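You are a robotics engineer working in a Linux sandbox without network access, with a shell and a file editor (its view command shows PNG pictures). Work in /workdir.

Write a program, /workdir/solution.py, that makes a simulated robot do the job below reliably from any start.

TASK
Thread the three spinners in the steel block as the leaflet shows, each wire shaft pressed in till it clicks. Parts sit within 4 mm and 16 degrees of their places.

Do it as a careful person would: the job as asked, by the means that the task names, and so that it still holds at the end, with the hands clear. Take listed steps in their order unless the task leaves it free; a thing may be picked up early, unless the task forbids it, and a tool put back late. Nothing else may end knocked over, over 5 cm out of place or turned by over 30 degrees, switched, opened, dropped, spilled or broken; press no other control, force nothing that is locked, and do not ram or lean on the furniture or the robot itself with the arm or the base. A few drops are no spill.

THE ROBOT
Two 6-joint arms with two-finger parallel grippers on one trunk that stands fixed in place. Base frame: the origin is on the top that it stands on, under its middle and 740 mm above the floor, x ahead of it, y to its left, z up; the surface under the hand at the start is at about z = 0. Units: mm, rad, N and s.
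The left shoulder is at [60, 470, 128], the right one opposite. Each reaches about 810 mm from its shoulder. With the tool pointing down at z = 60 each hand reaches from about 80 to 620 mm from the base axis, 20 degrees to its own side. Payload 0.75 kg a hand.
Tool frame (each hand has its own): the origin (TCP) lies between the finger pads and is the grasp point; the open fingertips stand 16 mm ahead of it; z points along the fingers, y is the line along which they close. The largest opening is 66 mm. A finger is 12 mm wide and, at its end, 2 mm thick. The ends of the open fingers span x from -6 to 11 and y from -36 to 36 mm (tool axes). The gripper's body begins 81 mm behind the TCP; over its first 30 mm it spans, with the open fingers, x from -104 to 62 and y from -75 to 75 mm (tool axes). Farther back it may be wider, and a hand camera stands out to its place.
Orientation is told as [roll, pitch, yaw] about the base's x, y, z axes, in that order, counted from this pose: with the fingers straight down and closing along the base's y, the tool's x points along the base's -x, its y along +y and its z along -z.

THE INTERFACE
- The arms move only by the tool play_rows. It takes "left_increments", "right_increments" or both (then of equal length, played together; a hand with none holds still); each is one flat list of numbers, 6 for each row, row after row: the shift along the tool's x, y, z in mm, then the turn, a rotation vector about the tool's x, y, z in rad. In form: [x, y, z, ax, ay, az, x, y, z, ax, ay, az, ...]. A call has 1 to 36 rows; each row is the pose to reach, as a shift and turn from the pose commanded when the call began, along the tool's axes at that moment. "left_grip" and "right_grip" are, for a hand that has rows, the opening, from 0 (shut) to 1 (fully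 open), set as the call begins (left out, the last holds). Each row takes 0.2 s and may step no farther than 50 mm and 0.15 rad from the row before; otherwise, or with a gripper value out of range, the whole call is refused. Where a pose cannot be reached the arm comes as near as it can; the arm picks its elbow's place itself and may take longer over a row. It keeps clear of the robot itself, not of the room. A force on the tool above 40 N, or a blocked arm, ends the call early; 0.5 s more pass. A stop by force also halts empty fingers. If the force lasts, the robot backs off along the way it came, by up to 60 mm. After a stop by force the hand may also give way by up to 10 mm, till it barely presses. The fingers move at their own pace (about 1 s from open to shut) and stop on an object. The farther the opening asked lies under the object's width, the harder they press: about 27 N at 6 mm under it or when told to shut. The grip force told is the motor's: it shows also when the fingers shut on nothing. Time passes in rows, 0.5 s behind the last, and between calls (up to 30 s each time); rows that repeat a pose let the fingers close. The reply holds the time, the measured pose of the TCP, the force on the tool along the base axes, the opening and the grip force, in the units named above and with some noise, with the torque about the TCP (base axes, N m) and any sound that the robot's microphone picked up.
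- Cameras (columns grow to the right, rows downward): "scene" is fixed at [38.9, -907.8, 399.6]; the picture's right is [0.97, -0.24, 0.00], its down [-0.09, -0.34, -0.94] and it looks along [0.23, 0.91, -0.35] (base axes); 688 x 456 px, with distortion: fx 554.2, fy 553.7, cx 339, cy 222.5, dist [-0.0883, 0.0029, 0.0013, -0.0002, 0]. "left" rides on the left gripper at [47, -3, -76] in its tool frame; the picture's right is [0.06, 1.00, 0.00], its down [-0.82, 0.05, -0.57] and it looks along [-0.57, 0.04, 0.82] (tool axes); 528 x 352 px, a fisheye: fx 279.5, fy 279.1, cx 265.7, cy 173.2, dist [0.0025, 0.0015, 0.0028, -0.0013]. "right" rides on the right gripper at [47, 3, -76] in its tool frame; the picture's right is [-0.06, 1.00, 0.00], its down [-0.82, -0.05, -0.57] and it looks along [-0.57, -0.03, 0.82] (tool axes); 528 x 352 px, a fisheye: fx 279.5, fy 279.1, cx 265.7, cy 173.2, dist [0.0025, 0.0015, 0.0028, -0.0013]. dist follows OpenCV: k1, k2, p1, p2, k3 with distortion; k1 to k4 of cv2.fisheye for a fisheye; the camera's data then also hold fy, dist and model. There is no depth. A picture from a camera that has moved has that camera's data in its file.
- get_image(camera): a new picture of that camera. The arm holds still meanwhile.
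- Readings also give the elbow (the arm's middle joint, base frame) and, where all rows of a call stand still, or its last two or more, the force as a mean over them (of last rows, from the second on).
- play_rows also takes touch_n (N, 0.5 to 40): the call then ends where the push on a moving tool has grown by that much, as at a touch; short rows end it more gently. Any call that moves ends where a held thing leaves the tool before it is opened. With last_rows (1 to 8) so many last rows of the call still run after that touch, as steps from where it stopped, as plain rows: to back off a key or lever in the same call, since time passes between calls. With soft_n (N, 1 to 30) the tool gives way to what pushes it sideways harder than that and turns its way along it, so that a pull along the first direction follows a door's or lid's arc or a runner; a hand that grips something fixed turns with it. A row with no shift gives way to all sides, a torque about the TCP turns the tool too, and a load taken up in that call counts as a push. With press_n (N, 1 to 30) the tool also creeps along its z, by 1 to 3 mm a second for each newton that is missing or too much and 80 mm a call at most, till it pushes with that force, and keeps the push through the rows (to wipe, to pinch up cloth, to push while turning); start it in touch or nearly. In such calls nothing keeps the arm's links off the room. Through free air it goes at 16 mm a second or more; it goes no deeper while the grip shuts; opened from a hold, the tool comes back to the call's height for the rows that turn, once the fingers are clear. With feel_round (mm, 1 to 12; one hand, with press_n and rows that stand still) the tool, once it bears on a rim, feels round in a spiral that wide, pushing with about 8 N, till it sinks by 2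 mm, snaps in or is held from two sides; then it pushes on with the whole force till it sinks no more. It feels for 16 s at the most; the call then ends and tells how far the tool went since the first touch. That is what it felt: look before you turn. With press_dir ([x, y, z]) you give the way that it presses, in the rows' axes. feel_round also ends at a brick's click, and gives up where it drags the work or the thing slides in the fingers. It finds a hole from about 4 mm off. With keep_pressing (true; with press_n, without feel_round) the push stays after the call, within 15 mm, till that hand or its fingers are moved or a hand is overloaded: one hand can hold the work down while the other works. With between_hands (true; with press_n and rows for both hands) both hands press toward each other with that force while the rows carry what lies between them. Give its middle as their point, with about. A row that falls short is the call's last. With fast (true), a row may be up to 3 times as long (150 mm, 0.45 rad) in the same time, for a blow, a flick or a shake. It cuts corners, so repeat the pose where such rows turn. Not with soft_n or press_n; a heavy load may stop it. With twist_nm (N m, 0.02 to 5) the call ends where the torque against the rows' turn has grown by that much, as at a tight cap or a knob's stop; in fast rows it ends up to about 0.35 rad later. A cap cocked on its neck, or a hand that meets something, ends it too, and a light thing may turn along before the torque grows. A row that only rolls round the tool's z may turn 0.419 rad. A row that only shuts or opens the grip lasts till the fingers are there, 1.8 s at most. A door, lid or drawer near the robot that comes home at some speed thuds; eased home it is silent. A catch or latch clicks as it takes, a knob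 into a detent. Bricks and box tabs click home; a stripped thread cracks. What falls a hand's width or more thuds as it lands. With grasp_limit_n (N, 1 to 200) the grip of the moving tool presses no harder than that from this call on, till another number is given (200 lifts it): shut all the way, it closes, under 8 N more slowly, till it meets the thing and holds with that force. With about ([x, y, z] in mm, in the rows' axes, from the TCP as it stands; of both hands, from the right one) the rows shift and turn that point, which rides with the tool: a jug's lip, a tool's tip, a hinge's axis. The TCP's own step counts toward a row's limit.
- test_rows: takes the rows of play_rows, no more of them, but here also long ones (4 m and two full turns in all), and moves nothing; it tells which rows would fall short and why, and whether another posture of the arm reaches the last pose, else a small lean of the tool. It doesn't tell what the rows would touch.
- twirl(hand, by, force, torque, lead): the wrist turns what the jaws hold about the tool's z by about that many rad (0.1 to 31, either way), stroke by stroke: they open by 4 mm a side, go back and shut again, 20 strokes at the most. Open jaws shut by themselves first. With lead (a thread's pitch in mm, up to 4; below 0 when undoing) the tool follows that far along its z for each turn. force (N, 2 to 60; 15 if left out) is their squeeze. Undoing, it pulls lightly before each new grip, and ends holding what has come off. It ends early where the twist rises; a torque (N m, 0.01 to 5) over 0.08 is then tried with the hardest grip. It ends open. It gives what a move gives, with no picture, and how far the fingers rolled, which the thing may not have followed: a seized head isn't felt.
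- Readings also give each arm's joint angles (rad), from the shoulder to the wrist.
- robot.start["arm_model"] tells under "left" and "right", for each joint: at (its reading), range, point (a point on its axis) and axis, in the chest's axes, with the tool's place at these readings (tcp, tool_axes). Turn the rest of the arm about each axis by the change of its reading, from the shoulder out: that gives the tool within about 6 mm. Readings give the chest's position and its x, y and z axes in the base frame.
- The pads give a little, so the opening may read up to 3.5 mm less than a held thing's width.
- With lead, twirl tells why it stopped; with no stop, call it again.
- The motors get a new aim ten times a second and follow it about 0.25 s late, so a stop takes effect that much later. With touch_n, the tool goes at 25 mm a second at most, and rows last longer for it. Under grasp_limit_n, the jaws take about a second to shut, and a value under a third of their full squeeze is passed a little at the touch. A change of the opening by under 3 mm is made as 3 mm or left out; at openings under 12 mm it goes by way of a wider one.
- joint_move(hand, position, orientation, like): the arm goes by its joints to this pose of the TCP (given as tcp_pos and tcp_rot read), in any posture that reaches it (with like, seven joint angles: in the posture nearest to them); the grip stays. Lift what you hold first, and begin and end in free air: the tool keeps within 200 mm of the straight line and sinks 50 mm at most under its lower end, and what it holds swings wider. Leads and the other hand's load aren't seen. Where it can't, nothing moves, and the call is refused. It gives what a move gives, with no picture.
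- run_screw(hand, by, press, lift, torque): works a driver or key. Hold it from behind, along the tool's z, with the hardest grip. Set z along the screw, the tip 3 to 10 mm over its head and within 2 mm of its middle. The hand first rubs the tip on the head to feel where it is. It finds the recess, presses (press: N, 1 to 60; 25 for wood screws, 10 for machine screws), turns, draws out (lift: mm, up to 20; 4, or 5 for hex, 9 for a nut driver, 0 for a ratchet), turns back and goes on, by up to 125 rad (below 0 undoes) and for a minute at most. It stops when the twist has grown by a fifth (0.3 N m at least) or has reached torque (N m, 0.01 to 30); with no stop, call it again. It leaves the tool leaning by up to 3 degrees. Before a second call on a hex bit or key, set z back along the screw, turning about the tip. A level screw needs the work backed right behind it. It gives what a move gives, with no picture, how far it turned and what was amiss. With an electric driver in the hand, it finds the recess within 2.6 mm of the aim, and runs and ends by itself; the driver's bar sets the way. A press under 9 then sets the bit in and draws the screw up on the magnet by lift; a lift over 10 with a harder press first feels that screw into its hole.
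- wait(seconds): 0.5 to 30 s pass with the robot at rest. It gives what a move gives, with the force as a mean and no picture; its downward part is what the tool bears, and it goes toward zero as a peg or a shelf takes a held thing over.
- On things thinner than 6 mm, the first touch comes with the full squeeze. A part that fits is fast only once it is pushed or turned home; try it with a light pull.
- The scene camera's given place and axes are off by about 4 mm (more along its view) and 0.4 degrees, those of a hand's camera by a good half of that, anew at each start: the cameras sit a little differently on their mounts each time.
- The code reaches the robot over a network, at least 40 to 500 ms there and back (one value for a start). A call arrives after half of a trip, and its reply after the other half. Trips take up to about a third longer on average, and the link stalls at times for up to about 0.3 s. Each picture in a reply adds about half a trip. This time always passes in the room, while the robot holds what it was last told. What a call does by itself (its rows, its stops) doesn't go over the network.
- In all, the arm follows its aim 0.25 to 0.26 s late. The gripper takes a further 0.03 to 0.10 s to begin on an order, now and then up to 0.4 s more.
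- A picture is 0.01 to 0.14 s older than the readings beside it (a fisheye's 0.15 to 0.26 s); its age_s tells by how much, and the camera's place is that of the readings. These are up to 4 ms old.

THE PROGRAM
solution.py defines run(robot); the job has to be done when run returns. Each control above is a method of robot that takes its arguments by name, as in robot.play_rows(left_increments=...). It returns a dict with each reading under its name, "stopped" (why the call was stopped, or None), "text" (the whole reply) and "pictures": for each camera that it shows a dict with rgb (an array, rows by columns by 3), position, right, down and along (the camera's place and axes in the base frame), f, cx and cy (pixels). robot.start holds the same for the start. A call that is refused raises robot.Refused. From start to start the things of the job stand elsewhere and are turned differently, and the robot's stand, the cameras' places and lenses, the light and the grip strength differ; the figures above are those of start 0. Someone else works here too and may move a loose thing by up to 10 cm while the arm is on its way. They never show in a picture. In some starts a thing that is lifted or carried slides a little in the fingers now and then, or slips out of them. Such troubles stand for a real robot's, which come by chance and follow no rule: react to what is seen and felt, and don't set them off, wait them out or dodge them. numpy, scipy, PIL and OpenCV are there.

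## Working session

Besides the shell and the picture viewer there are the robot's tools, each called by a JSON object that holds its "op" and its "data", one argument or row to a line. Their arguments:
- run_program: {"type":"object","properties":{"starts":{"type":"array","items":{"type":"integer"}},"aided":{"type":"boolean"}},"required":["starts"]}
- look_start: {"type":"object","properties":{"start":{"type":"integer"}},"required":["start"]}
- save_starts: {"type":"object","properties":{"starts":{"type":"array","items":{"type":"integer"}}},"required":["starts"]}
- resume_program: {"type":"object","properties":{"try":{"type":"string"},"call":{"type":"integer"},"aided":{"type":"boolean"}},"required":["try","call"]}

Start 0 reads:
t: 0.0
left_tcp_pos: [332.0, 122.4, 219.0]
left_tcp_rot: [0.005, 0.007, -0.004]
left_force: [-0.2, -0.2, -0.1]
left_moment: [0.02, 0.01, 0.0]
left_opening: 65.9
left_gripper_force: 0.1
left_joint angles: [0.906, 0.295, 0.0, 1.204, 0.003, 1.651, 0.902]
left_elbow: [149.0, 357.0, 398.1]
right_tcp_pos: [269.9, -106.3, 219.0]
right_tcp_rot: [-0.01, 0.004, 0.002]
right_force: [-0.2, 0.2, 0.3]
right_moment: [0.04, 0.01, -0.02]
right_opening: 65.9
right_gripper_force: 0.2
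right_joint angles: [1.047, 0.216, 0.0, 1.319, -0.002, 1.618, 1.045]
right_elbow: [120.8, -364.1, 408.2]
chest position: [-0.1, -0.0, 128.1]
chest axes: [[1.0, 0.0, 0.0], [0.0, 1.0, 0.0], [0.0, 0.0, 1.0]]
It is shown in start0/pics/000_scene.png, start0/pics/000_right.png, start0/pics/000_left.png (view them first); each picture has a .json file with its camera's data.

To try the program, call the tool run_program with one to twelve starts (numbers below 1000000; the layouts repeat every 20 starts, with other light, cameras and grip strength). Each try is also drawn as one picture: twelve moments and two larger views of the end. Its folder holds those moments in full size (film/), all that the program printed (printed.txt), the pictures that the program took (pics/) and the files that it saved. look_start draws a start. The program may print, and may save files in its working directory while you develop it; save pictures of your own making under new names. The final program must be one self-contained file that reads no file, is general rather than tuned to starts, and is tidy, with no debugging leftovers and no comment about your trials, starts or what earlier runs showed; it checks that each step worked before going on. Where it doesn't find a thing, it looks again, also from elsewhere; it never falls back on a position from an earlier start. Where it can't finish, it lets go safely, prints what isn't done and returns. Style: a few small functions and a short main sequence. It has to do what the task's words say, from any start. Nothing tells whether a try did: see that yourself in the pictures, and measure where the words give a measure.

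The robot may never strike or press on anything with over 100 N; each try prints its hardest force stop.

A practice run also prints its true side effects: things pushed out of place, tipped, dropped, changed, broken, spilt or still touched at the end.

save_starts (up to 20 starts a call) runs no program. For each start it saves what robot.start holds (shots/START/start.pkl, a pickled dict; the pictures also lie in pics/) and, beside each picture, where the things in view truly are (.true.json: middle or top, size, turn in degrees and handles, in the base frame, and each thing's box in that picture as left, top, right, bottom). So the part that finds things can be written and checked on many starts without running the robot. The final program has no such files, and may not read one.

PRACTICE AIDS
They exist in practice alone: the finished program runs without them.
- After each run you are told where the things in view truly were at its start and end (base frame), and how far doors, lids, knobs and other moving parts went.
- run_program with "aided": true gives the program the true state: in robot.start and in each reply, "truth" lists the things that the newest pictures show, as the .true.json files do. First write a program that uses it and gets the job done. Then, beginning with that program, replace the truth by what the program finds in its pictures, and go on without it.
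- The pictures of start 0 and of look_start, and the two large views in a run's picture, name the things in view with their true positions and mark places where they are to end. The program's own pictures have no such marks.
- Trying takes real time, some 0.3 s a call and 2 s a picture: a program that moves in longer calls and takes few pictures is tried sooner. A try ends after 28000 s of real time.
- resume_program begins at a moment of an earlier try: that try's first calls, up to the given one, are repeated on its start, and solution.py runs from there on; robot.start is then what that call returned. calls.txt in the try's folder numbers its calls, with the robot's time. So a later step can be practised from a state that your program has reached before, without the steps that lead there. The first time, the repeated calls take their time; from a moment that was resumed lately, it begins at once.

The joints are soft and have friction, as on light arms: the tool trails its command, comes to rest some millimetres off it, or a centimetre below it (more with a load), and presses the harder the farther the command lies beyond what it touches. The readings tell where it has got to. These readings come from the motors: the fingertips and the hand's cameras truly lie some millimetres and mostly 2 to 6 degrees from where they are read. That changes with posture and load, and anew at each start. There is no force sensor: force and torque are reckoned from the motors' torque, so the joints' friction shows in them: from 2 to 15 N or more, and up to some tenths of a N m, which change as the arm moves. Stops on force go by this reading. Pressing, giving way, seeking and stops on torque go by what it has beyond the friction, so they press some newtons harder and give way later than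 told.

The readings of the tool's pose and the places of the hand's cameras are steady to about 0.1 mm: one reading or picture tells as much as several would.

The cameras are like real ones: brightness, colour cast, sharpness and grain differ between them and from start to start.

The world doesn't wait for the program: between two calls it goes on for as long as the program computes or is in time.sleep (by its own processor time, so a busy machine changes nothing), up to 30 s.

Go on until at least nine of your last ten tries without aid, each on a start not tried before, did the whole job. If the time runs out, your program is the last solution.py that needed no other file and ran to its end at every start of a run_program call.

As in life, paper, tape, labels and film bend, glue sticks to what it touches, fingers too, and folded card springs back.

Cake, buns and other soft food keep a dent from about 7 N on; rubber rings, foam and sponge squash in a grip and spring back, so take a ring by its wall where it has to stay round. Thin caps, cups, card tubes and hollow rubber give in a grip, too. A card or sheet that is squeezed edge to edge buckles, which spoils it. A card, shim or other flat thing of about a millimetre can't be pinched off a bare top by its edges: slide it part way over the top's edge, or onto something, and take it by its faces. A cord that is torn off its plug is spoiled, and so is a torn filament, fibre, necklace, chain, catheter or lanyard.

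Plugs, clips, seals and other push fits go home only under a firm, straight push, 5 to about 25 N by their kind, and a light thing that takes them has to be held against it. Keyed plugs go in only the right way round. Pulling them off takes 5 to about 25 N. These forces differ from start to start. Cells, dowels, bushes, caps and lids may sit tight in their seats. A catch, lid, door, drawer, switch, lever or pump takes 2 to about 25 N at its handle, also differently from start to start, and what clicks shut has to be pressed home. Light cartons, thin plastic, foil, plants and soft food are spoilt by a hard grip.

```bash
cd /workdir; ls -laR . | head -50; cat start0/pics/*.json
```

```text
.:
total 16
drwxr-xr-x  4 agent agent 4096 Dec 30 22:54 .
drwxr-xr-x 22 root  root  4096 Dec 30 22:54 ..
drwxr-xr-x  2 agent agent 4096 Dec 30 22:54 pics
drwxr-xr-x  3 agent agent 4096 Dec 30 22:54 start0

./pics:
total 8
drwxr-xr-x 2 agent agent 4096 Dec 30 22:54 .
drwxr-xr-x 4 agent agent 4096 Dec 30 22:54 ..

./start0:
total 12
drwxr-xr-x 3 agent agent 4096 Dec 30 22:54 .
drwxr-xr-x 4 agent agent 4096 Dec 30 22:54 ..
drwxr-xr-x 2 agent agent 4096 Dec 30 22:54 pics

./start0/pics:
total 1020
drwxr-xr-x 2 agent agent   4096 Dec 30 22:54 .
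drwxr-xr-x 3 agent agent   4096 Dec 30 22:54 ..
-rw-r--r-- 1 agent agent    270 Jan  1  1970 000_left.json
-rw-r--r-- 1 agent agent 282651 Jan  1  1970 000_left.png
-rw-r--r-- 1 agent agent    273 Jan  1  1970 000_right.json
-rw-r--r-- 1 agent agent 287304 Jan  1  1970 000_right.png
-rw-r--r-- 1 agent agent    272 Jan  1  1970 000_scene.json
-rw-r--r-- 1 agent agent 444046 Jan  1  1970 000_scene.png
{"position": [285.4, 119.8, 295.8], "right": [-0.0557, 0.9985, 0.0064], "down": [0.8209, 0.0421, 0.5695], "along": [0.5684, 0.0369, -0.822], "f": 279.5, "cx": 265.7, "cy": 173.2, "fy": 279.1, "dist": [0.0025, 0.0015, 0.0028, -0.0013], "model": "fisheye", "age_s": 0.253}{"position": [223.1, -102.4, 294.4], "right": [0.0594, 0.9982, -0.0103], "down": [0.8185, -0.0428, 0.573], "along": [0.5715, -0.0425, -0.8195], "f": 279.5, "cx": 265.7, "cy": 173.2, "fy": 279.1, "dist": [0.0025, 0.0015, 0.0028, -0.0013], "model": "fisheye", "age_s": 0.205}{"position": [38.9, -907.8, 399.6], "right": [0.9702, -0.2421, 0.0], "down": [-0.085, -0.3406, -0.9364], "along": [0.2267, 0.9085, -0.351], "f": 554.2, "cx": 339.0, "cy": 222.5, "fy": 553.7, "dist": [-0.0883, 0.0029, 0.0013, -0.0002, 0], "model": "radial", "age_s": 0.038}
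```

View /workdir/start0/pics/000_scene.png

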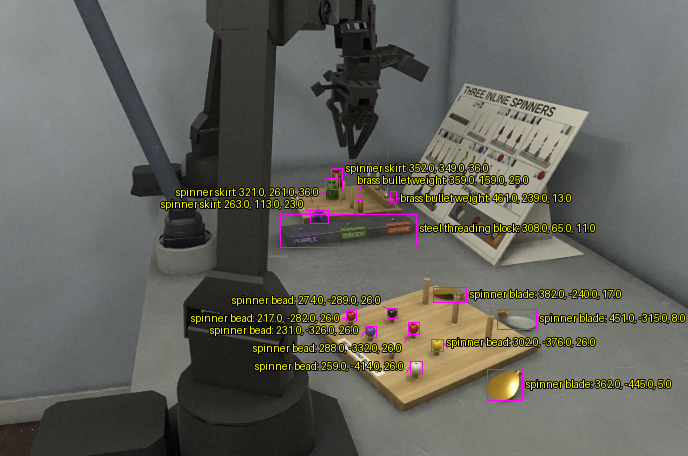

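View /workdir/start0/pics/000_right.png

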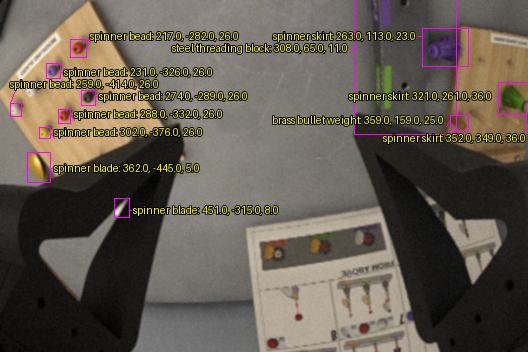

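View /workdir/start0/pics/000_left.png

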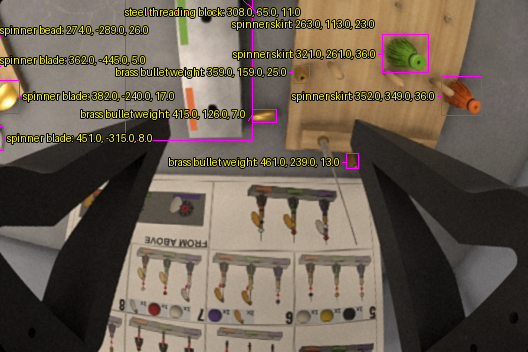

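{"op": "save_starts", "data": {
  "starts": [0,1,2,3,4,5,6,7,8,9,10,11,12,13,14,15,16,17,18,19]
}}

```text
shots/0: start.pkl, pics/000_scene.true.json, pics/000_right.true.json, pics/000_left.true.json
shots/1: start.pkl, pics/000_scene.true.json, pics/000_right.true.json, pics/000_left.true.json
shots/2: start.pkl, pics/000_scene.true.json, pics/000_right.true.json, pics/000_left.true.json
shots/3: start.pkl, pics/000_scene.true.json, pics/000_right.true.json, pics/000_left.true.json
shots/4: start.pkl, pics/000_scene.true.json, pics/000_right.true.json, pics/000_left.true.json
shots/5: start.pkl, pics/000_scene.true.json, pics/000_right.true.json, pics/000_left.true.json
shots/6: start.pkl, pics/000_scene.true.json, pics/000_right.true.json, pics/000_left.true.json
shots/7: start.pkl, pics/000_scene.true.json, pics/000_right.true.json, pics/000_left.true.json
shots/8: start.pkl, pics/000_scene.true.json, pics/000_right.true.json, pics/000_left.true.json
shots/9: start.pkl, pics/000_scene.true.json, pics/000_right.true.json, pics/000_left.true.json
shots/10: start.pkl, pics/000_scene.true.json, pics/000_right.true.json, pics/000_left.true.json
shots/11: start.pkl, pics/000_scene.true.json, pics/000_right.true.json, pics/000_left.true.json
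shots/12: start.pkl, pics/000_scene.true.json, pics/000_right.true.json, pics/000_left.true.json
shots/13: start.pkl, pics/000_scene.true.json, pics/000_right.true.json, pics/000_left.true.json
shots/14: start.pkl, pics/000_scene.true.json, pics/000_right.true.json, pics/000_left.true.json
shots/15: start.pkl, pics/000_scene.true.json, pics/000_right.true.json, pics/000_left.true.json
shots/16: start.pkl, pics/000_scene.true.json, pics/000_right.true.json, pics/000_left.true.json
shots/17: start.pkl, pics/000_scene.true.json, pics/000_right.true.json, pics/000_left.true.json
shots/18: start.pkl, pics/000_scene.true.json, pics/000_right.true.json, pics/000_left.true.json
shots/19: start.pkl, pics/000_scene.true.json, pics/000_right.true.json, pics/000_left.true.json
```

{"op": "look_start", "data": {
  "start": 1
}}

```text
t: 0.0
left_tcp_pos: [329.3, 131.1, 218.8]
left_tcp_rot: [0.01, 0.007, 0.0]
left_force: [1.2, 1.7, 0.5]
left_moment: [-0.02, 0.02, -0.01]
left_opening: 66.0
left_gripper_force: 0.1
left_joint angles: [0.899, 0.264, 0.0, 1.251, 0.0, 1.639, 0.899]
left_elbow: [144.0, 364.1, 402.1]
right_tcp_pos: [366.9, -200.7, 218.7]
right_tcp_rot: [-0.009, 0.009, 0.003]
right_force: [0.4, -0.1, -1.0]
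right_moment: [-0.01, 0.03, -0.01]
right_opening: 66.0
right_gripper_force: 0.1
right_joint angles: [0.719, 0.176, 0.0, 1.375, 0.0, 1.602, 0.716]
right_elbow: [144.1, -397.1, 413.0]
chest position: [-0.1, -0.0, 128.1]
chest axes: [[1.0, 0.0, 0.0], [0.0, 1.0, 0.0], [0.0, 0.0, 1.0]]
pictures: runs/002_start1/pics/000_scene.png, runs/002_start1/pics/000_right.png, runs/002_start1/pics/000_left.png
```

```bash
cd /workdir; ls shots/0 shots/0/pics; cat shots/0/pics/000_scene.true.json; echo; cat shots/0/pics/000_left.true.json; echo; python3 -c "
import pickle
d=pickle.load(open('shots/0/start.pkl','rb'))
for k,v in d.items():
    if k!='pictures': print(k,repr(v)[:3000])
print({k:(v if k!='rgb' else v.shape) for k,v in d['pictures']['left'].items()})
"; nproc; free -g; python3 -V; pip list 2>/dev/null
```

```text
shots/0:
pics
start.pkl

shots/0/pics:
000_left.json
000_left.png
000_left.true.json
000_right.json
000_right.png
000_right.true.json
000_scene.json
000_scene.png
000_scene.true.json
{"time_s": 0.0, "things": [{"name": "steel threading block", "centre": [308.0, 65.0, 11.0], "size": [260.0, 60.0, 22.0], "yaw": 4.0, "tilt": 0, "foot_top_z": [0.0, 22.0], "box": [280, 214, 416, 247]}, {"name": "spinner skirt", "centre": [263.0, 113.0, 23.0], "size": [32.0, 32.0, 48.0], "yaw": -125.0, "tilt": 71, "foot_top_z": [-4.0, 49.0], "box": [310, 210, 328, 223]}, {"name": "brass bullet weight", "centre": [359.0, 159.0, 25.0], "size": [14.0, 14.0, 26.0], "yaw": 41.0, "tilt": 0, "foot_top_z": [12.0, 38.0], "box": [357, 200, 363, 213]}, {"name": "spinner bead", "centre": [259.0, -414.0, 26.0], "size": [13.0, 13.0, 12.0], "yaw": -72.0, "tilt": 0, "foot_top_z": [20.0, 32.0], "box": [410, 361, 422, 373]}, {"name": "spinner bead", "centre": [231.0, -326.0, 26.0], "size": [13.0, 13.0, 12.0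], "yaw": -72.0, "tilt": 0, "foot_top_z": [20.0, 32.0], "box": [365, 326, 376, 337]}, {"name": "spinner blade", "centre": [451.0, -315.0, 8.0], "size": [32.0, 33.0, 44.0], "yaw": 40.0, "tilt": 120, "foot_top_z": [-17.0, 33.0], "box": [497, 309, 536, 329]}, {"name": "spinner bead", "centre": [288.0, -332.0, 26.0], "size": [13.0, 13.0, 12.0], "yaw": -72.0, "tilt": 0, "foot_top_z": [20.0, 32.0], "box": [408, 322, 419, 334]}, {"name": "spinner skirt", "centre": [321.0, 261.0, 36.0], "size": [32.0, 32.0, 48.0], "yaw": -170.0, "tilt": 0, "foot_top_z": [12.0, 60.0], "box": [325, 178, 339, 201]}, {"name": "brass bullet weight", "centre": [415.0, 126.0, 7.0], "size": [14.0, 14.0, 26.0], "yaw": 12.0, "tilt": 90, "foot_top_z": [-3.0, 17.0]}, {"name": "spinner bead", "centre": [302.0, -376.0, 26.0], "size": [13.0, 13.0, 12.0], "yaw": -72.0, "tilt": 0, "foot_top_z": [20.0, 32.0], "box": [431, 339, 443, 351]}, {"name": "spinner blade", "centre": [382.0, -240.0, 17.0], "size": [32.0, 33.0, 44.0], "yaw": 29.0, "tilt": 45, "foot_top_z": [-11.0, 44.0], "box": [433, 287, 466, 302]}, {"name": "spinner bead", "centre": [217.0, -282.0, 26.0], "size": [13.0, 13.0, 12.0], "yaw": -72.0, "tilt": 0, "foot_top_z": [20.0, 32.0], "box": [346, 310, 356, 321]}, {"name": "spinner skirt", "centre": [352.0, 349.0, 36.0], "size": [32.0, 32.0, 48.0], "yaw": 129.0, "tilt": 0, "foot_top_z": [12.0, 60.0], "box": [331, 168, 342, 189]}, {"name": "brass bullet weight", "centre": [461.0, 239.0, 13.0], "size": [14.0, 14.0, 26.0], "yaw": 157.0, "tilt": 0, "foot_top_z": [0.0, 26.0], "box": [390, 191, 396, 202]}, {"name": "spinner bead", "centre": [274.0, -289.0, 26.0], "size": [13.0, 13.0, 12.0], "yaw": -72.0, "tilt": 0, "foot_top_z": [20.0, 32.0], "box": [387, 308, 397, 318]}, {"name": "spinner blade", "centre": [362.0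, -445.0, 5.0], "size": [32.0, 33.0, 44.0], "yaw": 117.0, "tilt": 45, "foot_top_z": [-23.0, 32.0], "box": [487, 369, 522, 400]}]}
{"time_s": 0.0, "things": [{"name": "steel threading block", "centre": [308.0, 65.0, 11.0], "size": [260.0, 60.0, 22.0], "yaw": 4.0, "tilt": 0, "foot_top_z": [0.0, 22.0], "box": [125, -115, 252, 140]}, {"name": "spinner skirt", "centre": [263.0, 113.0, 23.0], "size": [32.0, 32.0, 48.0], "yaw": -125.0, "tilt": 71, "foot_top_z": [-4.0, 49.0], "box": [232, -43, 294, -10]}, {"name": "brass bullet weight", "centre": [359.0, 159.0, 25.0], "size": [14.0, 14.0, 26.0], "yaw": 41.0, "tilt": 0, "foot_top_z": [12.0, 38.0], "box": [293, 65, 309, 83]}, {"name": "spinner bead", "centre": [259.0, -414.0, 26.0], "size": [13.0, 13.0, 12.0], "yaw": -72.0, "tilt": 0, "foot_top_z": [20.0, 32.0]}, {"name": "spinner bead", "centre": [231.0, -326.0, 26.0], "size": [13.0, 13.0, 12.0], "yaw": -72.0, "tilt": 0, "foot_top_z": [20.0, 32.0]}, {"name": "spinner blade", "centre": [451.0, -315.0, 8.0], "size": [32.0, 33.0, 44.0], "yaw": 40.0, "tilt": 120, "foot_top_z": [-17.0, 33.0], "box": [-12, 126, 3, 150]}, {"name": "spinner bead", "centre": [288.0, -332.0, 26.0], "size": [13.0, 13.0, 12.0], "yaw": -72.0, "tilt": 0, "foot_top_z": [20.0, 32.0]}, {"name": "spinner skirt", "centre": [321.0, 261.0, 36.0], "size": [32.0, 32.0, 48.0], "yaw": -170.0, "tilt": 0, "foot_top_z": [12.0, 60.0], "box": [382, 34, 428, 72]}, {"name": "brass bullet weight", "centre": [415.0, 126.0, 7.0], "size": [14.0, 14.0, 26.0], "yaw": 12.0, "tilt": 90, "foot_top_z": [-3.0, 17.0], "box": [252, 109, 276, 122]}, {"name": "spinner bead", "centre": [302.0, -376.0, 26.0], "size": [13.0, 13.0, 12.0], "yaw": -72.0, "tilt": 0, "foot_top_z": [20.0, 32.0]}, {"name": "spinner blade", "centre": [382.0, -240.0, 17.0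], "size": [32.0, 33.0, 44.0], "yaw": 29.0, "tilt": 45, "foot_top_z": [-11.0, 44.0], "box": [-6, 80, 19, 113]}, {"name": "spinner bead", "centre": [217.0, -282.0, 26.0], "size": [13.0, 13.0, 12.0], "yaw": -72.0, "tilt": 0, "foot_top_z": [20.0, 32.0]}, {"name": "spinner skirt", "centre": [352.0, 349.0, 36.0], "size": [32.0, 32.0, 48.0], "yaw": 129.0, "tilt": 0, "foot_top_z": [12.0, 60.0], "box": [441, 76, 481, 115]}, {"name": "brass bullet weight", "centre": [461.0, 239.0, 13.0], "size": [14.0, 14.0, 26.0], "yaw": 157.0, "tilt": 0, "foot_top_z": [0.0, 26.0], "box": [346, 153, 358, 168]}, {"name": "spinner bead", "centre": [274.0, -289.0, 26.0], "size": [13.0, 13.0, 12.0], "yaw": -72.0, "tilt": 0, "foot_top_z": [20.0, 32.0], "box": [-35, 26, -27, 40]}, {"name": "spinner blade", "centre": [362.0, -445.0, 5.0], "size": [32.0, 33.0, 44.0], "yaw": 117.0, "tilt": 45, "foot_top_z": [-23.0, 32.0], "box": [-49, 100, -47, 107]}]}
stopped None
text 't: 0.0\nleft_tcp_pos: [332.0, 122.4, 219.0]\nleft_tcp_rot: [0.005, 0.007, -0.004]\nleft_force: [-0.2, -0.2, -0.1]\nleft_moment: [0.02, 0.01, 0.0]\nleft_opening: 65.9\nleft_gripper_force: 0.1\nleft_joint angles: [0.906, 0.295, 0.0, 1.204, 0.003, 1.651, 0.902]\nleft_elbow: [149.0, 357.0, 398.1]\nright_tcp_pos: [269.9, -106.3, 219.0]\nright_tcp_rot: [-0.01, 0.004, 0.002]\nright_force: [-0.2, 0.2, 0.3]\nright_moment: [0.04, 0.01, -0.02]\nright_opening: 65.9\nright_gripper_force: 0.2\nright_joint angles: [1.047, 0.216, 0.0, 1.319, -0.002, 1.618, 1.045]\nright_elbow: [120.8, -364.1, 408.2]\nchest position: [-0.1, -0.0, 128.1]\nchest axes: [[1.0, 0.0, 0.0], [0.0, 1.0, 0.0], [0.0, 0.0, 1.0]]'
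t 0.0
left_tcp_pos [332.0, 122.4, 219.0]
left_tcp_rot [0.005, 0.007, -0.004]
left_force [-0.2, -0.2, -0.1]
left_moment [0.02, 0.01, 0.0]
left_opening 65.9
left_gripper_force 0.1
left_joint angles [0.906, 0.295, 0.0, 1.204, 0.003, 1.651, 0.902]
left_elbow [149.0, 357.0, 398.1]
right_tcp_pos [269.9, -106.3, 219.0]
right_tcp_rot [-0.01, 0.004, 0.002]
right_force [-0.2, 0.2, 0.3]
right_moment [0.04, 0.01, -0.02]
right_opening 65.9
right_gripper_force 0.2
right_joint angles [1.047, 0.216, 0.0, 1.319, -0.002, 1.618, 1.045]
right_elbow [120.8, -364.1, 408.2]
chest position [-0.1, -0.0, 128.1]
chest axes [[1.0, 0.0, 0.0], [0.0, 1.0, 0.0], [0.0, 0.0, 1.0]]
arm_model {'left': {'at': [0.90513, 0.29531, 0.0, 1.20498, 0.00297, 1.65126, 0.90146], 'range': [[-3.05433, 3.05433], [-1.81514, 1.22173], [0.0, 0.0], [0.03491, 3.10669], [-3.05433, 3.05433], [-1.8326, 2.19911], [-3.05433, 3.05433]], 'point': [[60.0, 470.0, -48.0], [60.0, 470.0, 0.0], [60.0, 470.0, 0.0], [149.1, 356.5, 269.7], [272.3, 199.6, 283.8], [333.9, 121.2, 290.9], [333.0, 121.8, 186.1]], 'axis': [[0.0, 0.0, -1.0], [0.7866, 0.6175, 0.0], [0.0, 0.0, 0.0], [0.7866, 0.6175, 0.0], [-0.616, 0.7846, -0.0705], [0.7867, 0.6173, -0.003], [0.0085, -0.0059, 0.9999]], 'slides': [False, False, False, False, False, False, False], 'tcp': [332.3, 122.3, 91.1], 'tool_axes': [[-1.0, 0.0031, 0.0077], [0.0032, 1.0, 0.0059], [-0.0077, 0.0059, -1.0]]}, 'right': {'at': [1.0479, 0.21572, 0.0, 1.32017, -0.00122, 1.61705, 1.0458], 'range': [[-3.05433, 3.05433], [-1.81514, 1.22173], [0.0, 0.0], [0.03491, 3.10669], [-3.05433, 3.05433], [-1.8326, 2.19911], [-3.05433, 3.05433]], 'point': [[60.0, -470.0, -48.0], [60.0, -470.0, 0.0], [60.0, -470.0, 0.0], [121.1, -363.9, 280.3], [220.9, -190.8, 287.3], [270.8, -104.2, 290.8], [270.3, -105.3, 186.0]], 'axis':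 [[0.0, 0.0, 1.0], [-0.8664, 0.4993, 0.0], [0.0, 0.0, 0.0], [-0.8664, 0.4993, 0.0], [0.499, 0.8659, 0.0348], [-0.8664, 0.4994, -0.0012], [-0.0047, -0.0106, -0.9999]], 'slides': [False, False, False, False, False, False, False], 'tcp': [270.0, -106.3, 91.0], 'tool_axes': [[-1.0, -0.0012, 0.0039], [-0.0013, 0.9999, -0.0106], [-0.0039, -0.0106, -0.9999]]}}
{'position': array([285.4, 119.8, 295.8]), 'right': array([-0.0557,  0.9985,  0.0064]), 'down': array([0.8209, 0.0421, 0.5695]), 'along': array([ 0.5684,  0.0369, -0.822 ]), 'f': 279.5, 'cx': 265.7, 'cy': 173.2, 'fy': 279.1, 'dist': array([ 0.0025,  0.0015,  0.0028, -0.0013]), 'model': 'fisheye', 'age_s': 0.253, 'rgb': (352, 528, 3)}
2
               total        used        free      shared  buff/cache   available
Mem:               3           0           3           0           0           3
Swap:              0           0           0
Python 3.13.15
```

View /workdir/runs/002_start1/pics/000_scene.png

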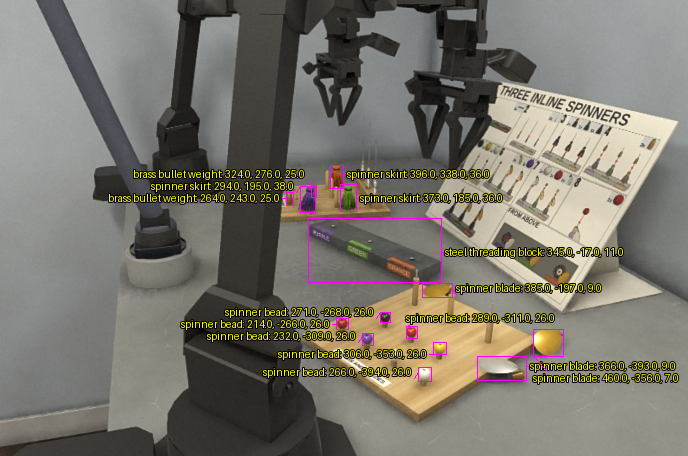

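View /workdir/runs/002_start1/pics/000_left.png

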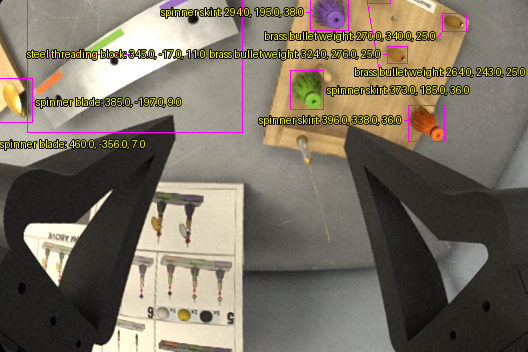

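View /workdir/runs/002_start1/pics/000_right.png

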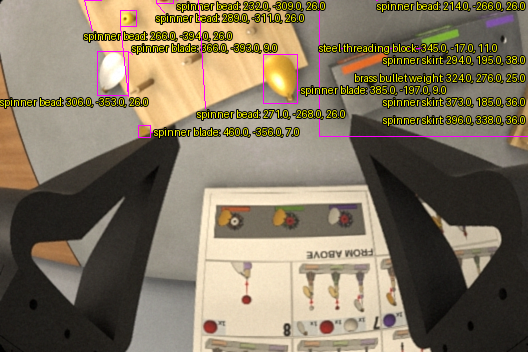

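```bash
cd /workdir; cat > tab.py <<'E'
import json,sys
for s in range(20):
    T={}
    for c in ['scene','left','right']:
        for t in json.load(open(f'shots/{s}/pics/000_{c}.true.json'))['things']:
            T[(t['name'],tuple(t['centre']))]=t
    print('== start',s,len(T))
    for k in sorted(T):
        t=T[k]
        ex={a:b for a,b in t.items() if a not in('name','centre','size','yaw','tilt','foot_top_z','box')}
        if 'bead' in k[0] and s>1 and t['tilt']==0 and t['centre'][2]==26: continue
        print('  ',t['name'][:22].ljust(22),t['centre'],t['size'] if s<2 else '',t['yaw'],t['tilt'],t['foot_top_z'] if s<2 else '',ex or '')
E
python3 tab.py | head -150
```

```text
== start 0 16
   brass bullet weight    [359.0, 159.0, 25.0] [14.0, 14.0, 26.0] 41.0 0 [12.0, 38.0] 
   brass bullet weight    [415.0, 126.0, 7.0] [14.0, 14.0, 26.0] 12.0 90 [-3.0, 17.0] 
   brass bullet weight    [461.0, 239.0, 13.0] [14.0, 14.0, 26.0] 157.0 0 [0.0, 26.0] 
   spinner bead           [217.0, -282.0, 26.0] [13.0, 13.0, 12.0] -72.0 0 [20.0, 32.0] 
   spinner bead           [231.0, -326.0, 26.0] [13.0, 13.0, 12.0] -72.0 0 [20.0, 32.0] 
   spinner bead           [259.0, -414.0, 26.0] [13.0, 13.0, 12.0] -72.0 0 [20.0, 32.0] 
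   spinner bead           [274.0, -289.0, 26.0] [13.0, 13.0, 12.0] -72.0 0 [20.0, 32.0] 
   spinner bead           [288.0, -332.0, 26.0] [13.0, 13.0, 12.0] -72.0 0 [20.0, 32.0] 
   spinner bead           [302.0, -376.0, 26.0] [13.0, 13.0, 12.0] -72.0 0 [20.0, 32.0] 
   spinner blade          [362.0, -445.0, 5.0] [32.0, 33.0, 44.0] 117.0 45 [-23.0, 32.0] 
   spinner blade          [382.0, -240.0, 17.0] [32.0, 33.0, 44.0] 29.0 45 [-11.0, 44.0] 
   spinner blade          [451.0, -315.0, 8.0] [32.0, 33.0, 44.0] 40.0 120 [-17.0, 33.0] 
   spinner skirt          [263.0, 113.0, 23.0] [32.0, 32.0, 48.0] -125.0 71 [-4.0, 49.0] 
   spinner skirt          [321.0, 261.0, 36.0] [32.0, 32.0, 48.0] -170.0 0 [12.0, 60.0] 
   spinner skirt          [352.0, 349.0, 36.0] [32.0, 32.0, 48.0] 129.0 0 [12.0, 60.0] 
   steel threading block  [308.0, 65.0, 11.0] [260.0, 60.0, 22.0] 4.0 0 [0.0, 22.0] 
== start 1 16
   brass bullet weight    [264.0, 243.0, 25.0] [14.0, 14.0, 26.0] -78.0 0 [12.0, 38.0] 
   brass bullet weight    [270.0, 340.0, 25.0] [14.0, 14.0, 26.0] 135.0 0 [12.0, 38.0] 
   brass bullet weight    [324.0, 276.0, 25.0] [14.0, 14.0, 26.0] -171.0 0 [12.0, 38.0] 
   spinner bead           [214.0, -266.0, 26.0] [13.0, 13.0, 12.0] -68.0 0 [20.0, 32.0] 
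   spinner bead           [232.0, -309.0, 26.0] [13.0, 13.0, 12.0] -68.0 0 [20.0, 32.0] 
   spinner bead           [266.0, -394.0, 26.0] [13.0, 13.0, 12.0] -68.0 0 [20.0, 32.0] 
   spinner bead           [271.0, -268.0, 26.0] [13.0, 13.0, 12.0] -68.0 0 [20.0, 32.0] 
   spinner bead           [289.0, -311.0, 26.0] [13.0, 13.0, 12.0] -68.0 0 [20.0, 32.0] 
   spinner bead           [306.0, -353.0, 26.0] [13.0, 13.0, 12.0] -68.0 0 [20.0, 32.0] 
   spinner blade          [366.0, -393.0, 9.0] [32.0, 33.0, 44.0] 51.0 60 [-16.0, 35.0] 
   spinner blade          [385.0, -197.0, 9.0] [32.0, 33.0, 44.0] 111.0 60 [-16.0, 35.0] 
   spinner blade          [460.0, -356.0, 7.0] [32.0, 33.0, 44.0] 113.0 61 [-24.0, 38.0] 
   spinner skirt          [294.0, 195.0, 38.0] [32.0, 32.0, 48.0] 72.0 8 [11.0, 64.0] 
   spinner skirt          [373.0, 185.0, 36.0] [32.0, 32.0, 48.0] -92.0 0 [12.0, 60.0] 
   spinner skirt          [396.0, 338.0, 36.0] [32.0, 32.0, 48.0] -42.0 0 [12.0, 60.0] 
   steel threading block  [345.0, -17.0, 11.0] [260.0, 60.0, 22.0] -66.0 0 [0.0, 22.0] 
== start 2 16
   brass bullet weight    [252.0, 342.0, 25.0]  -144.0 0  
   brass bullet weight    [307.0, 401.0, 25.0]  108.0 0  
   brass bullet weight    [343.0, 398.0, 25.0]  19.0 0  
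   spinner blade          [302.0, -108.0, 5.0]  171.0 45  
   spinner blade          [334.0, -238.0, 9.0]  99.0 60  
   spinner blade          [341.0, -295.0, 9.0]  152.0 60  
   spinner skirt          [226.0, 242.0, 36.0]  12.0 0  
   spinner skirt          [293.0, 269.0, 36.0]  6.0 0  
   spinner skirt          [359.0, 93.0, 12.0]  71.0 102  
   steel threading block  [313.0, 48.0, 11.0]  -23.0 0  
== start 3 16
   brass bullet weight    [303.0, 295.0, 25.0]  -44.0 0  
   brass bullet weight    [385.0, 300.0, 25.0]  -45.0 0  
   brass bullet weight    [461.0, 246.0, 7.0]  87.0 90  
   spinner blade          [346.0, -216.0, 20.0]  -65.0 120  
   spinner blade          [394.0, -266.0, 17.0]  15.0 45  
   spinner blade          [451.0, -163.0, 8.0]  -6.0 120  
   spinner skirt          [310.0, 347.0, 36.0]  -46.0 0  
   spinner skirt          [332.0, 230.0, 36.0]  -129.0 0  
   spinner skirt          [407.0, 104.0, 12.0]  -3.0 102  
   steel threading block  [302.0, -6.0, 11.0]  -135.0 0  
== start 4 16
   brass bullet weight    [261.0, 241.0, 25.0]  22.0 0  
   brass bullet weight    [402.0, 331.0, 25.0]  113.0 0  
   brass bullet weight    [471.0, 178.0, 7.0]  90.0 90  
   spinner blade          [276.0, -219.0, 17.0]  173.0 45  
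   spinner blade          [365.0, -281.0, 11.0]  -85.0 30  
   spinner blade          [375.0, -196.0, 9.0]  83.0 60  
   spinner skirt          [242.0, 168.0, 36.0]  56.0 0  
   spinner skirt          [302.0, 433.0, 12.0]  -161.0 102  
   spinner skirt          [391.0, 244.0, 36.0]  79.0 0  
   steel threading block  [319.0, -45.0, 11.0]  140.0 0  
== start 5 16
   brass bullet weight    [349.0, 309.0, 25.0]  -165.0 0  
   brass bullet weight    [421.0, 274.0, 13.0]  79.0 0  
   brass bullet weight    [423.0, 387.0, 13.0]  -109.0 0  
   spinner blade          [247.0, -172.0, 17.0]  -118.0 45  
   spinner blade          [304.0, -317.0, 12.0]  -131.0 33  
   spinner blade          [347.0, -162.0, 9.0]  129.0 60  
   spinner skirt          [205.0, 265.0, 36.0]  89.0 0  
   spinner skirt          [265.0, 475.0, 12.0]  -19.0 102  
   spinner skirt          [353.0, 376.0, 36.0]  -98.0 0  
   steel threading block  [241.0, 111.0, 11.0]  164.0 0  
== start 6 16
   brass bullet weight    [310.0, 219.0, 25.0]  -109.0 0  
   brass bullet weight    [400.0, 197.0, 13.0]  -175.0 0  
   brass bullet weight    [446.0, 320.0, 7.0]  -86.0 90  
   spinner blade          [203.0, -319.0, 17.0]  -72.0 45  
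   spinner blade          [259.0, -142.0, 17.0]  -82.0 45  
   spinner blade          [282.0, -259.0, 17.0]  -134.0 45  
   spinner skirt          [215.0, 239.0, 36.0]  -10.0 0  
   spinner skirt          [228.0, 478.0, 12.0]  -42.0 102  
   spinner skirt          [310.0, 305.0, 41.0]  -90.0 0  
   steel threading block  [250.0, -11.0, 11.0]  176.0 0  
== start 7 16
   brass bullet weight    [283.0, 221.0, 25.0]  175.0 0  
   brass bullet weight    [362.0, 215.0, 25.0]  56.0 0  
   brass bullet weight    [472.0, 419.0, 7.0]  14.0 90  
   spinner blade          [333.0, -222.0, 17.0]  130.0 45  
   spinner blade          [390.0, -185.0, 16.0]  -30.0 42  
   spinner blade          [405.0, -298.0, 5.0]  -29.0 45  
   spinner skirt          [340.0, 313.0, 36.0]  144.0 0  
   spinner skirt          [354.0, 476.0, 12.0]  -86.0 102  
   spinner skirt          [416.0, 314.0, 36.0]  83.0 0  
   steel threading block  [308.0, 54.0, 11.0]  -165.0 0  
== start 8 16
   brass bullet weight    [225.0, 208.0, 25.0]  143.0 0  
   brass bullet weight    [347.0, 198.0, 25.0]  102.0 0  
   brass bullet weight    [376.0, 131.0, 7.0]  6.0 90  
   spinner blade          [175.0, -112.0, 5.0]  -133.0 45  
   spinner blade          [241.0, -131.0, 9.0]  -136.0 60  
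   spinner blade          [403.0, -327.0, 8.0]  -34.0 120  
   spinner skirt          [205.0, 333.0, 36.0]  21.0 0  
   spinner skirt          [276.0, 160.0, 36.0]  -80.0 0  
   spinner skirt          [288.0, 332.0, 36.0]  -12.0 0  
   steel threading block  [317.0, 50.0, 11.0]  13.0 0  
== start 9 16
   brass bullet weight    [303.0, 200.0, 25.0]  59.0 0  
   brass bullet weight    [342.0, 354.0, 7.0]  177.0 90  
   brass bullet weight    [354.0, 287.0, 25.0]  12.0 0  
   spinner blade          [281.0, -387.0, 17.0]  143.0 45  
   spinner blade          [340.0, -329.0, 17.0]  2.0 45  
   spinner blade          [430.0, -370.0, 9.0]  58.0 60  
   spinner skirt          [266.0, 299.0, 36.0]  -100.0 0  
   spinner skirt          [350.0, 166.0, 41.0]  -83.0 0  
   spinner skirt          [378.0, 410.0, 12.0]  -26.0 102  
   steel threading block  [331.0, -10.0, 11.0]  166.0 0  
== start 10 16
   brass bullet weight    [344.0, 353.0, 25.0]  -73.0 0  
   brass bullet weight    [389.0, 356.0, 25.0]  -40.0 0  
   brass bullet weight    [473.0, 213.0, 25.0]  -85.0 0  
   spinner blade          [418.0, -324.0, 9.0]  -68.0 60  
   spinner blade          [462.0, -186.0, 9.0]  119.0 60  
   spinner blade          [482.0, -229.0, 8.0]  -11.0 120  
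   spinner skirt          [297.0, 279.0, 36.0]  -83.0 0  
   spinner skirt          [311.0, 467.0, 12.0]  -165.0 102  
   spinner skirt          [389.0, 263.0, 36.0]  -144.0 0  
   steel threading block  [393.0, 45.0, 11.0]  74.0 0  
== start 11 16
   brass bullet weight    [243.0, 211.0, 25.0]  -18.0 0  
   brass bullet weight    [249.0, 285.0, 25.0]  -57.0 0  
   brass bullet weight    [283.0, 147.0, 13.0]  64.0 0  
   spinner blade          [246.0, -403.0, 5.0]  -4.0 45  
   spinner blade          [348.0, -212.0, 17.0]  170.0 45  
   spinner blade          [360.0, -348.0, 17.0]  11.0 45  
   spinner skirt          [135.0, 120.0, 12.0]  119.0 102  
   spinner skirt          [346.0, 202.0, 36.0]  14.0 0  
   spinner skirt          [406.0, 435.0, 12.0]  -178.0 102  
   steel threading block  [259.0, -56.0, 11.0]  -155.0 0  
== start 12 16
   brass bullet weight    [178.0, 394.0, 25.0]  123.0 0  
   brass bullet weight    [334.0, 205.0, 25.0]  151.0 0  
   brass bullet weight    [386.0, 356.0, 7.0]  -91.0 90  
   spinner blade          [261.0, -329.0, 9.0]  -55.0 60  
   spinner blade          [339.0, -369.0, 5.0]  4.0 45  
```

```bash
cd /workdir; python3 -c "
import cv2,numpy as np,scipy,PIL
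print(cv2.__version__,np.__version__,scipy.__version__)
for s in (0,1):
    im=cv2.imread(f'shots/{s}/pics/000_scene.png')
    cv2.imwrite(f'pics/s{s}.png',cv2.resize(im[60:430,260:610],None,fx=3.5,fy=3.5,interpolation=cv2.INTER_CUBIC))
"; python3 -c "import torch" ; python3 -c "import sklearn"; python3 -c "import mujoco"; python3 -c "import matplotlib"; which gcc g++ cc
```

```text
4.12.0 2.3.5 1.16.1Traceback (most recent call last):
  File "<string>", line 1, in <module>
    import torch
ModuleNotFoundError: No module named 'torch'
Traceback (most recent call last):
  File "<string>", line 1, in <module>
    import sklearn
ModuleNotFoundError: No module named 'sklearn'
Traceback (most recent call last):
  File "<string>", line 1, in <module>
    import matplotlib
ModuleNotFoundError: No module named 'matplotlib'
which: no gcc in (/usr/local/sbin:/usr/local/bin:/usr/sbin:/usr/bin:/sbin:/bin)
which: no g++ in (/usr/local/sbin:/usr/local/bin:/usr/sbin:/usr/bin:/sbin:/bin)
which: no cc in (/usr/local/sbin:/usr/local/bin:/usr/sbin:/usr/bin:/sbin:/bin)
```

View /workdir/pics/s0.png

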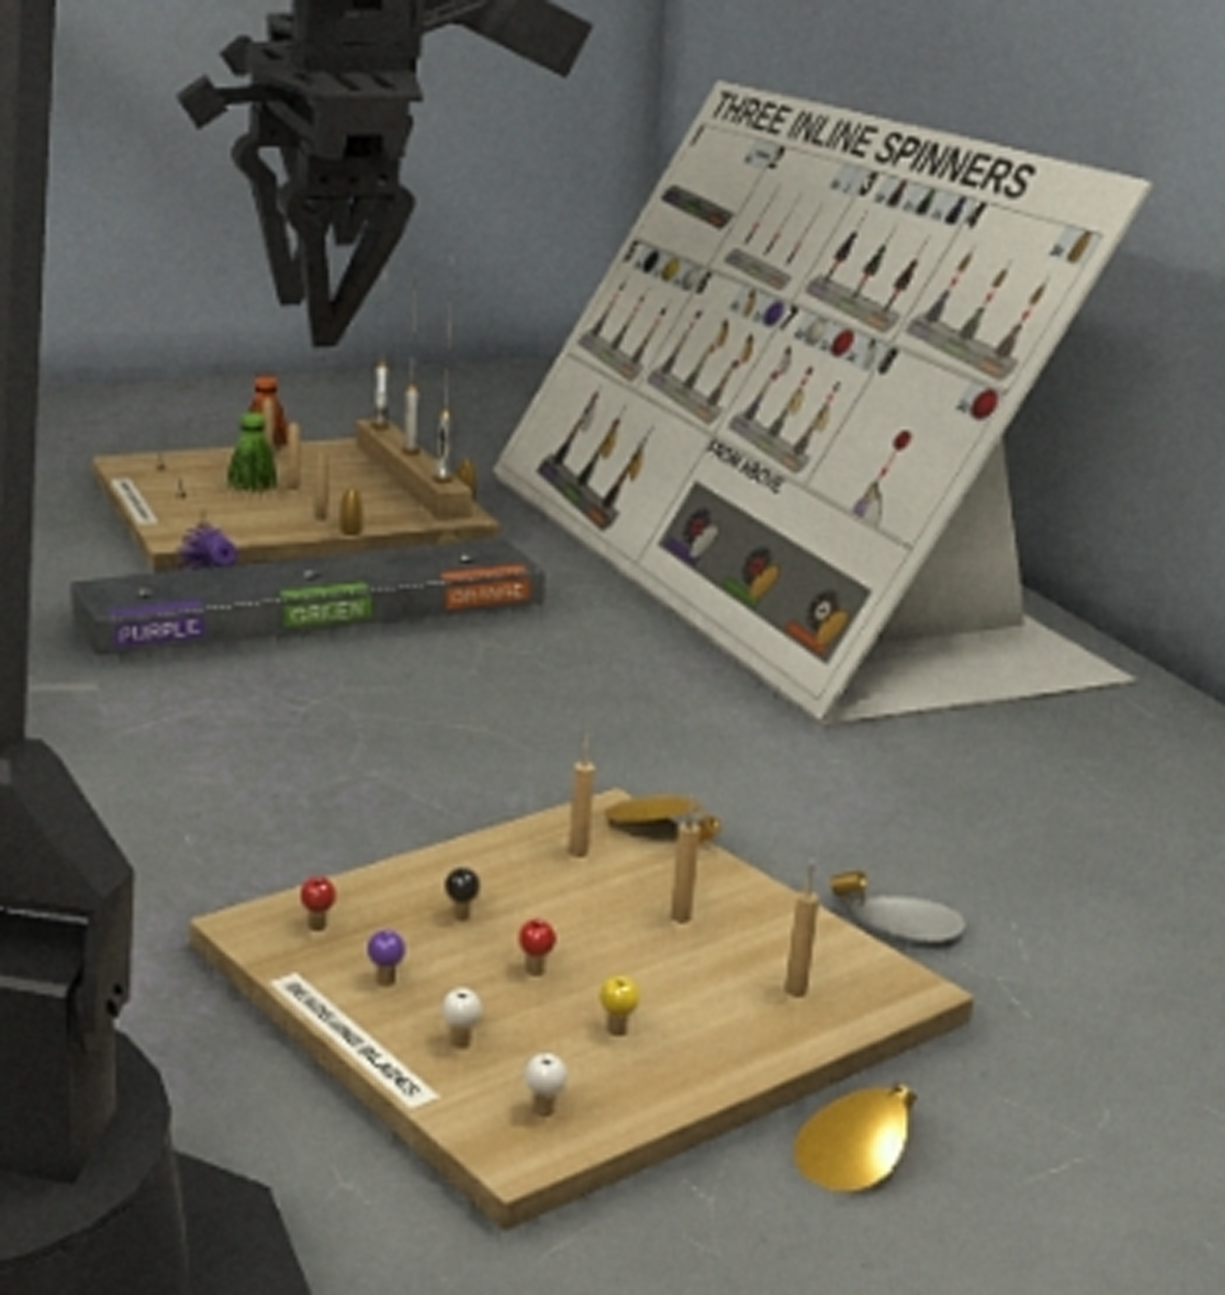

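View /workdir/pics/s1.png

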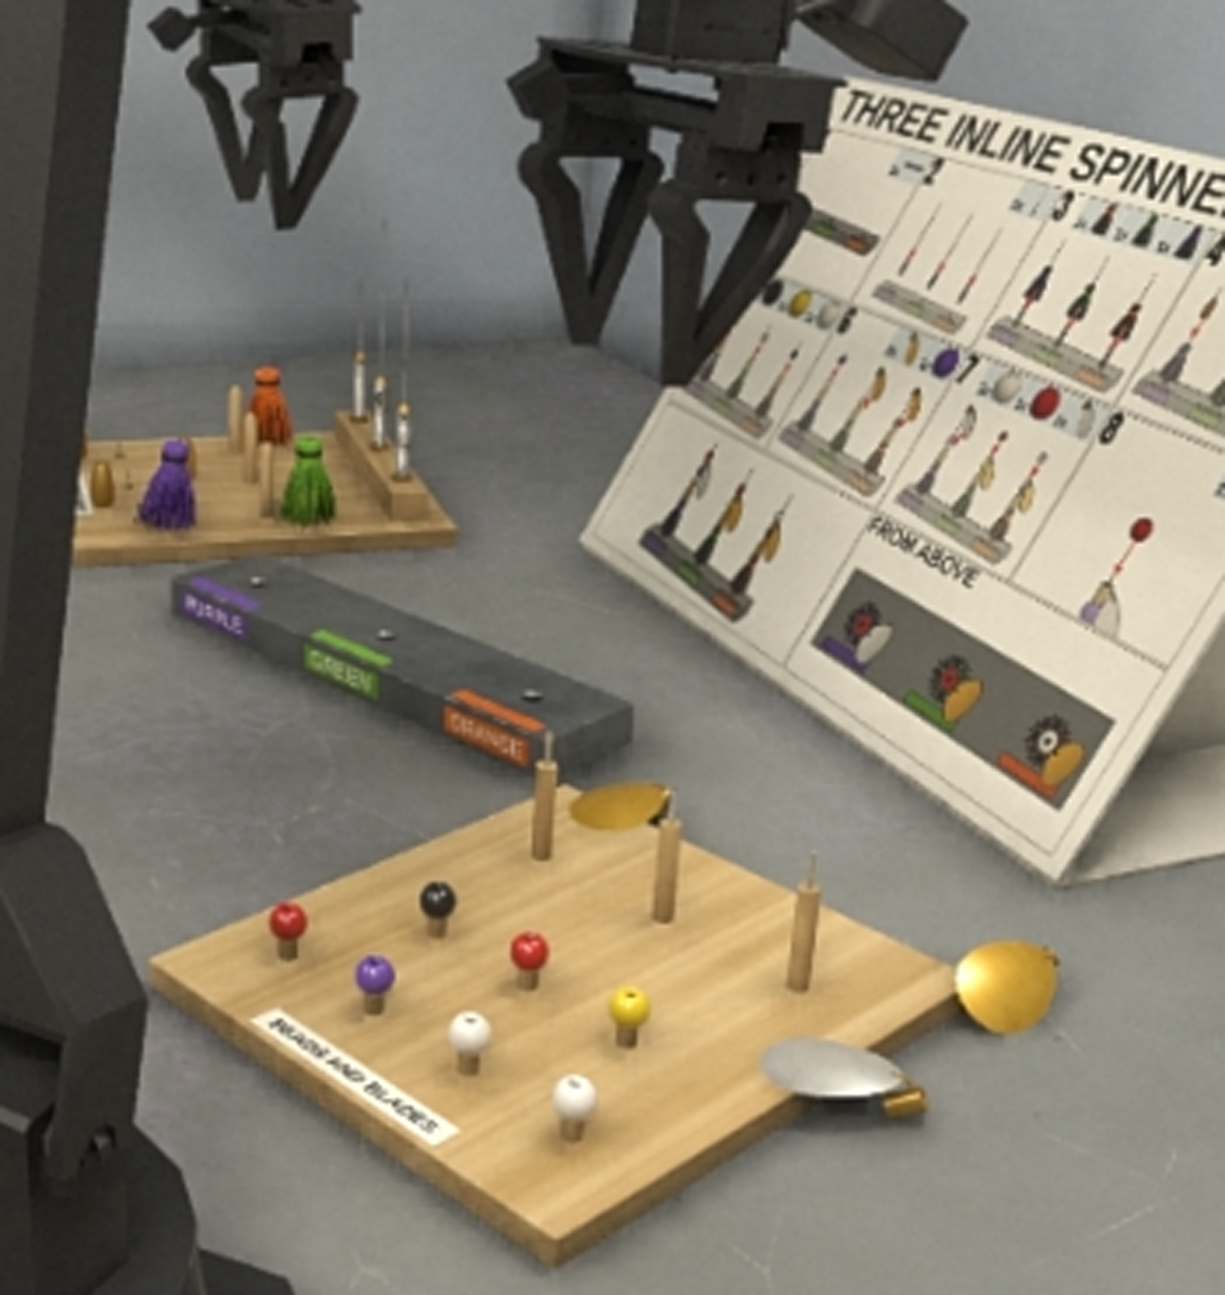

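```bash
mkdir -p /workdir/dev; cd /workdir; cat > dev/base0.py <<'E'
import numpy as np, cv2, pickle, time
from scipy.spatial.transform import Rotation as Rot
R0 = np.diag([-1., 1., -1.])
def rpy2R(r): return Rot.from_euler('xyz', r).as_matrix() @ R0
def R2rpy(R): return Rot.from_matrix(R @ R0).as_euler('xyz')
def ori(yaw=0, pitch=0, roll=0): return rpy2R(np.radians([roll, pitch, yaw]))
LOG=[]
class Arm:
    def __init__(s, robot, side):
        s.robot, s.side = robot, side
        s.take(robot.start); s.p, s.R = s.mp.copy(), s.mR.copy()
    def take(s, r):
        s.r = r
        s.mp = np.array(r[s.side+'_tcp_pos'], float); s.mR = rpy2R(r[s.side+'_tcp_rot'])
    def move(s, p=None, R=None, step=35, turn=0.13, hold=0, grip=None, **kw):
        p = s.p if p is None else np.array(p, float); R = s.R if R is None else R
        d = s.R.T @ (p - s.p); w = Rot.from_matrix(s.R.T @ R).as_rotvec()
        n = int(max(1, np.ceil(np.linalg.norm(d)/step), np.ceil(np.linalg.norm(w)/turn)))
        if n+hold > 36:
            s.move(s.p + (p-s.p)/2, s.R @ Rot.from_rotvec(w/2).as_matrix(), step, turn, 0, grip, **kw)
            return s.move(p, R, step, turn, hold, grip, **kw)
        rows = [np.r_[d, w]*min(1, (i+1)/n) for i in range(n+hold)]
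        a = {s.side+'_increments': [float(x) for x in np.ravel(rows)]}
        if grip is not None: a[s.side+'_grip'] = grip
        r = s.robot.play_rows(**a, **kw)
        s.p, s.R = p, R
        s.take(r)
        if r['stopped']: print('STOP', r['stopped'])
        return r
    def err(s):
        return np.round(s.mp - s.p, 1), np.round(np.degrees(Rot.from_matrix(s.mR @ s.R.T).as_rotvec()), 2)
def snap(robot, cam, name):
    r = robot.get_image(camera=cam)
    pickle.dump(r, open(name+'.pkl', 'wb'))
    return r
E
cat dev/base0.py > solution.py; cat >> solution.py <<'E'
def run(robot):
    L, R = Arm(robot,'left'), Arm(robot,'right')
    t=time.time()
    r=R.move([250,-300,200], ori(0)); print(r['text'], r.keys(), list(r['pictures']) if 'pictures' in r else None, R.err(), time.time()-t)
    r=snap(robot,'right','a0'); print(r['text'], time.time()-t)
    R.move([310,-330,110], ori(0,20)); print(R.err()); snap(robot,'right','a1')
    R.move([420,-320,80], ori(0,20)); print(R.err()); snap(robot,'right','a2')
    R.move([350,-440,60], ori(0,10)); print(R.err()); snap(robot,'right','a3')
    R.move([300,-330,200], ori(0,0))
    L.move([400,90,230], ori(0,-25)); print(L.err()); snap(robot,'left','b0')
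    L.move([470,120,200], ori(0,-15)); print(L.err()); snap(robot,'left','b1')
    L.move([470,40,200], ori(0,-15)); print(L.err()); snap(robot,'left','b2')
    L.move([470,-40,200], ori(0,-15)); print(L.err()); snap(robot,'left','b3')
    L.move([300,240,230], ori(0,10)); print(L.err()); snap(robot,'left','b4')
    L.move([310,240,120], ori(0,-25)); print(L.err()); snap(robot,'left','b5')
    L.move([270,110,90], ori(0,10)); print(L.err()); snap(robot,'left','b6')
    r=snap(robot,'scene','c0')
    print(r.get('truth'))
    print(time.time()-t)
E
```

```text
(no output)
```

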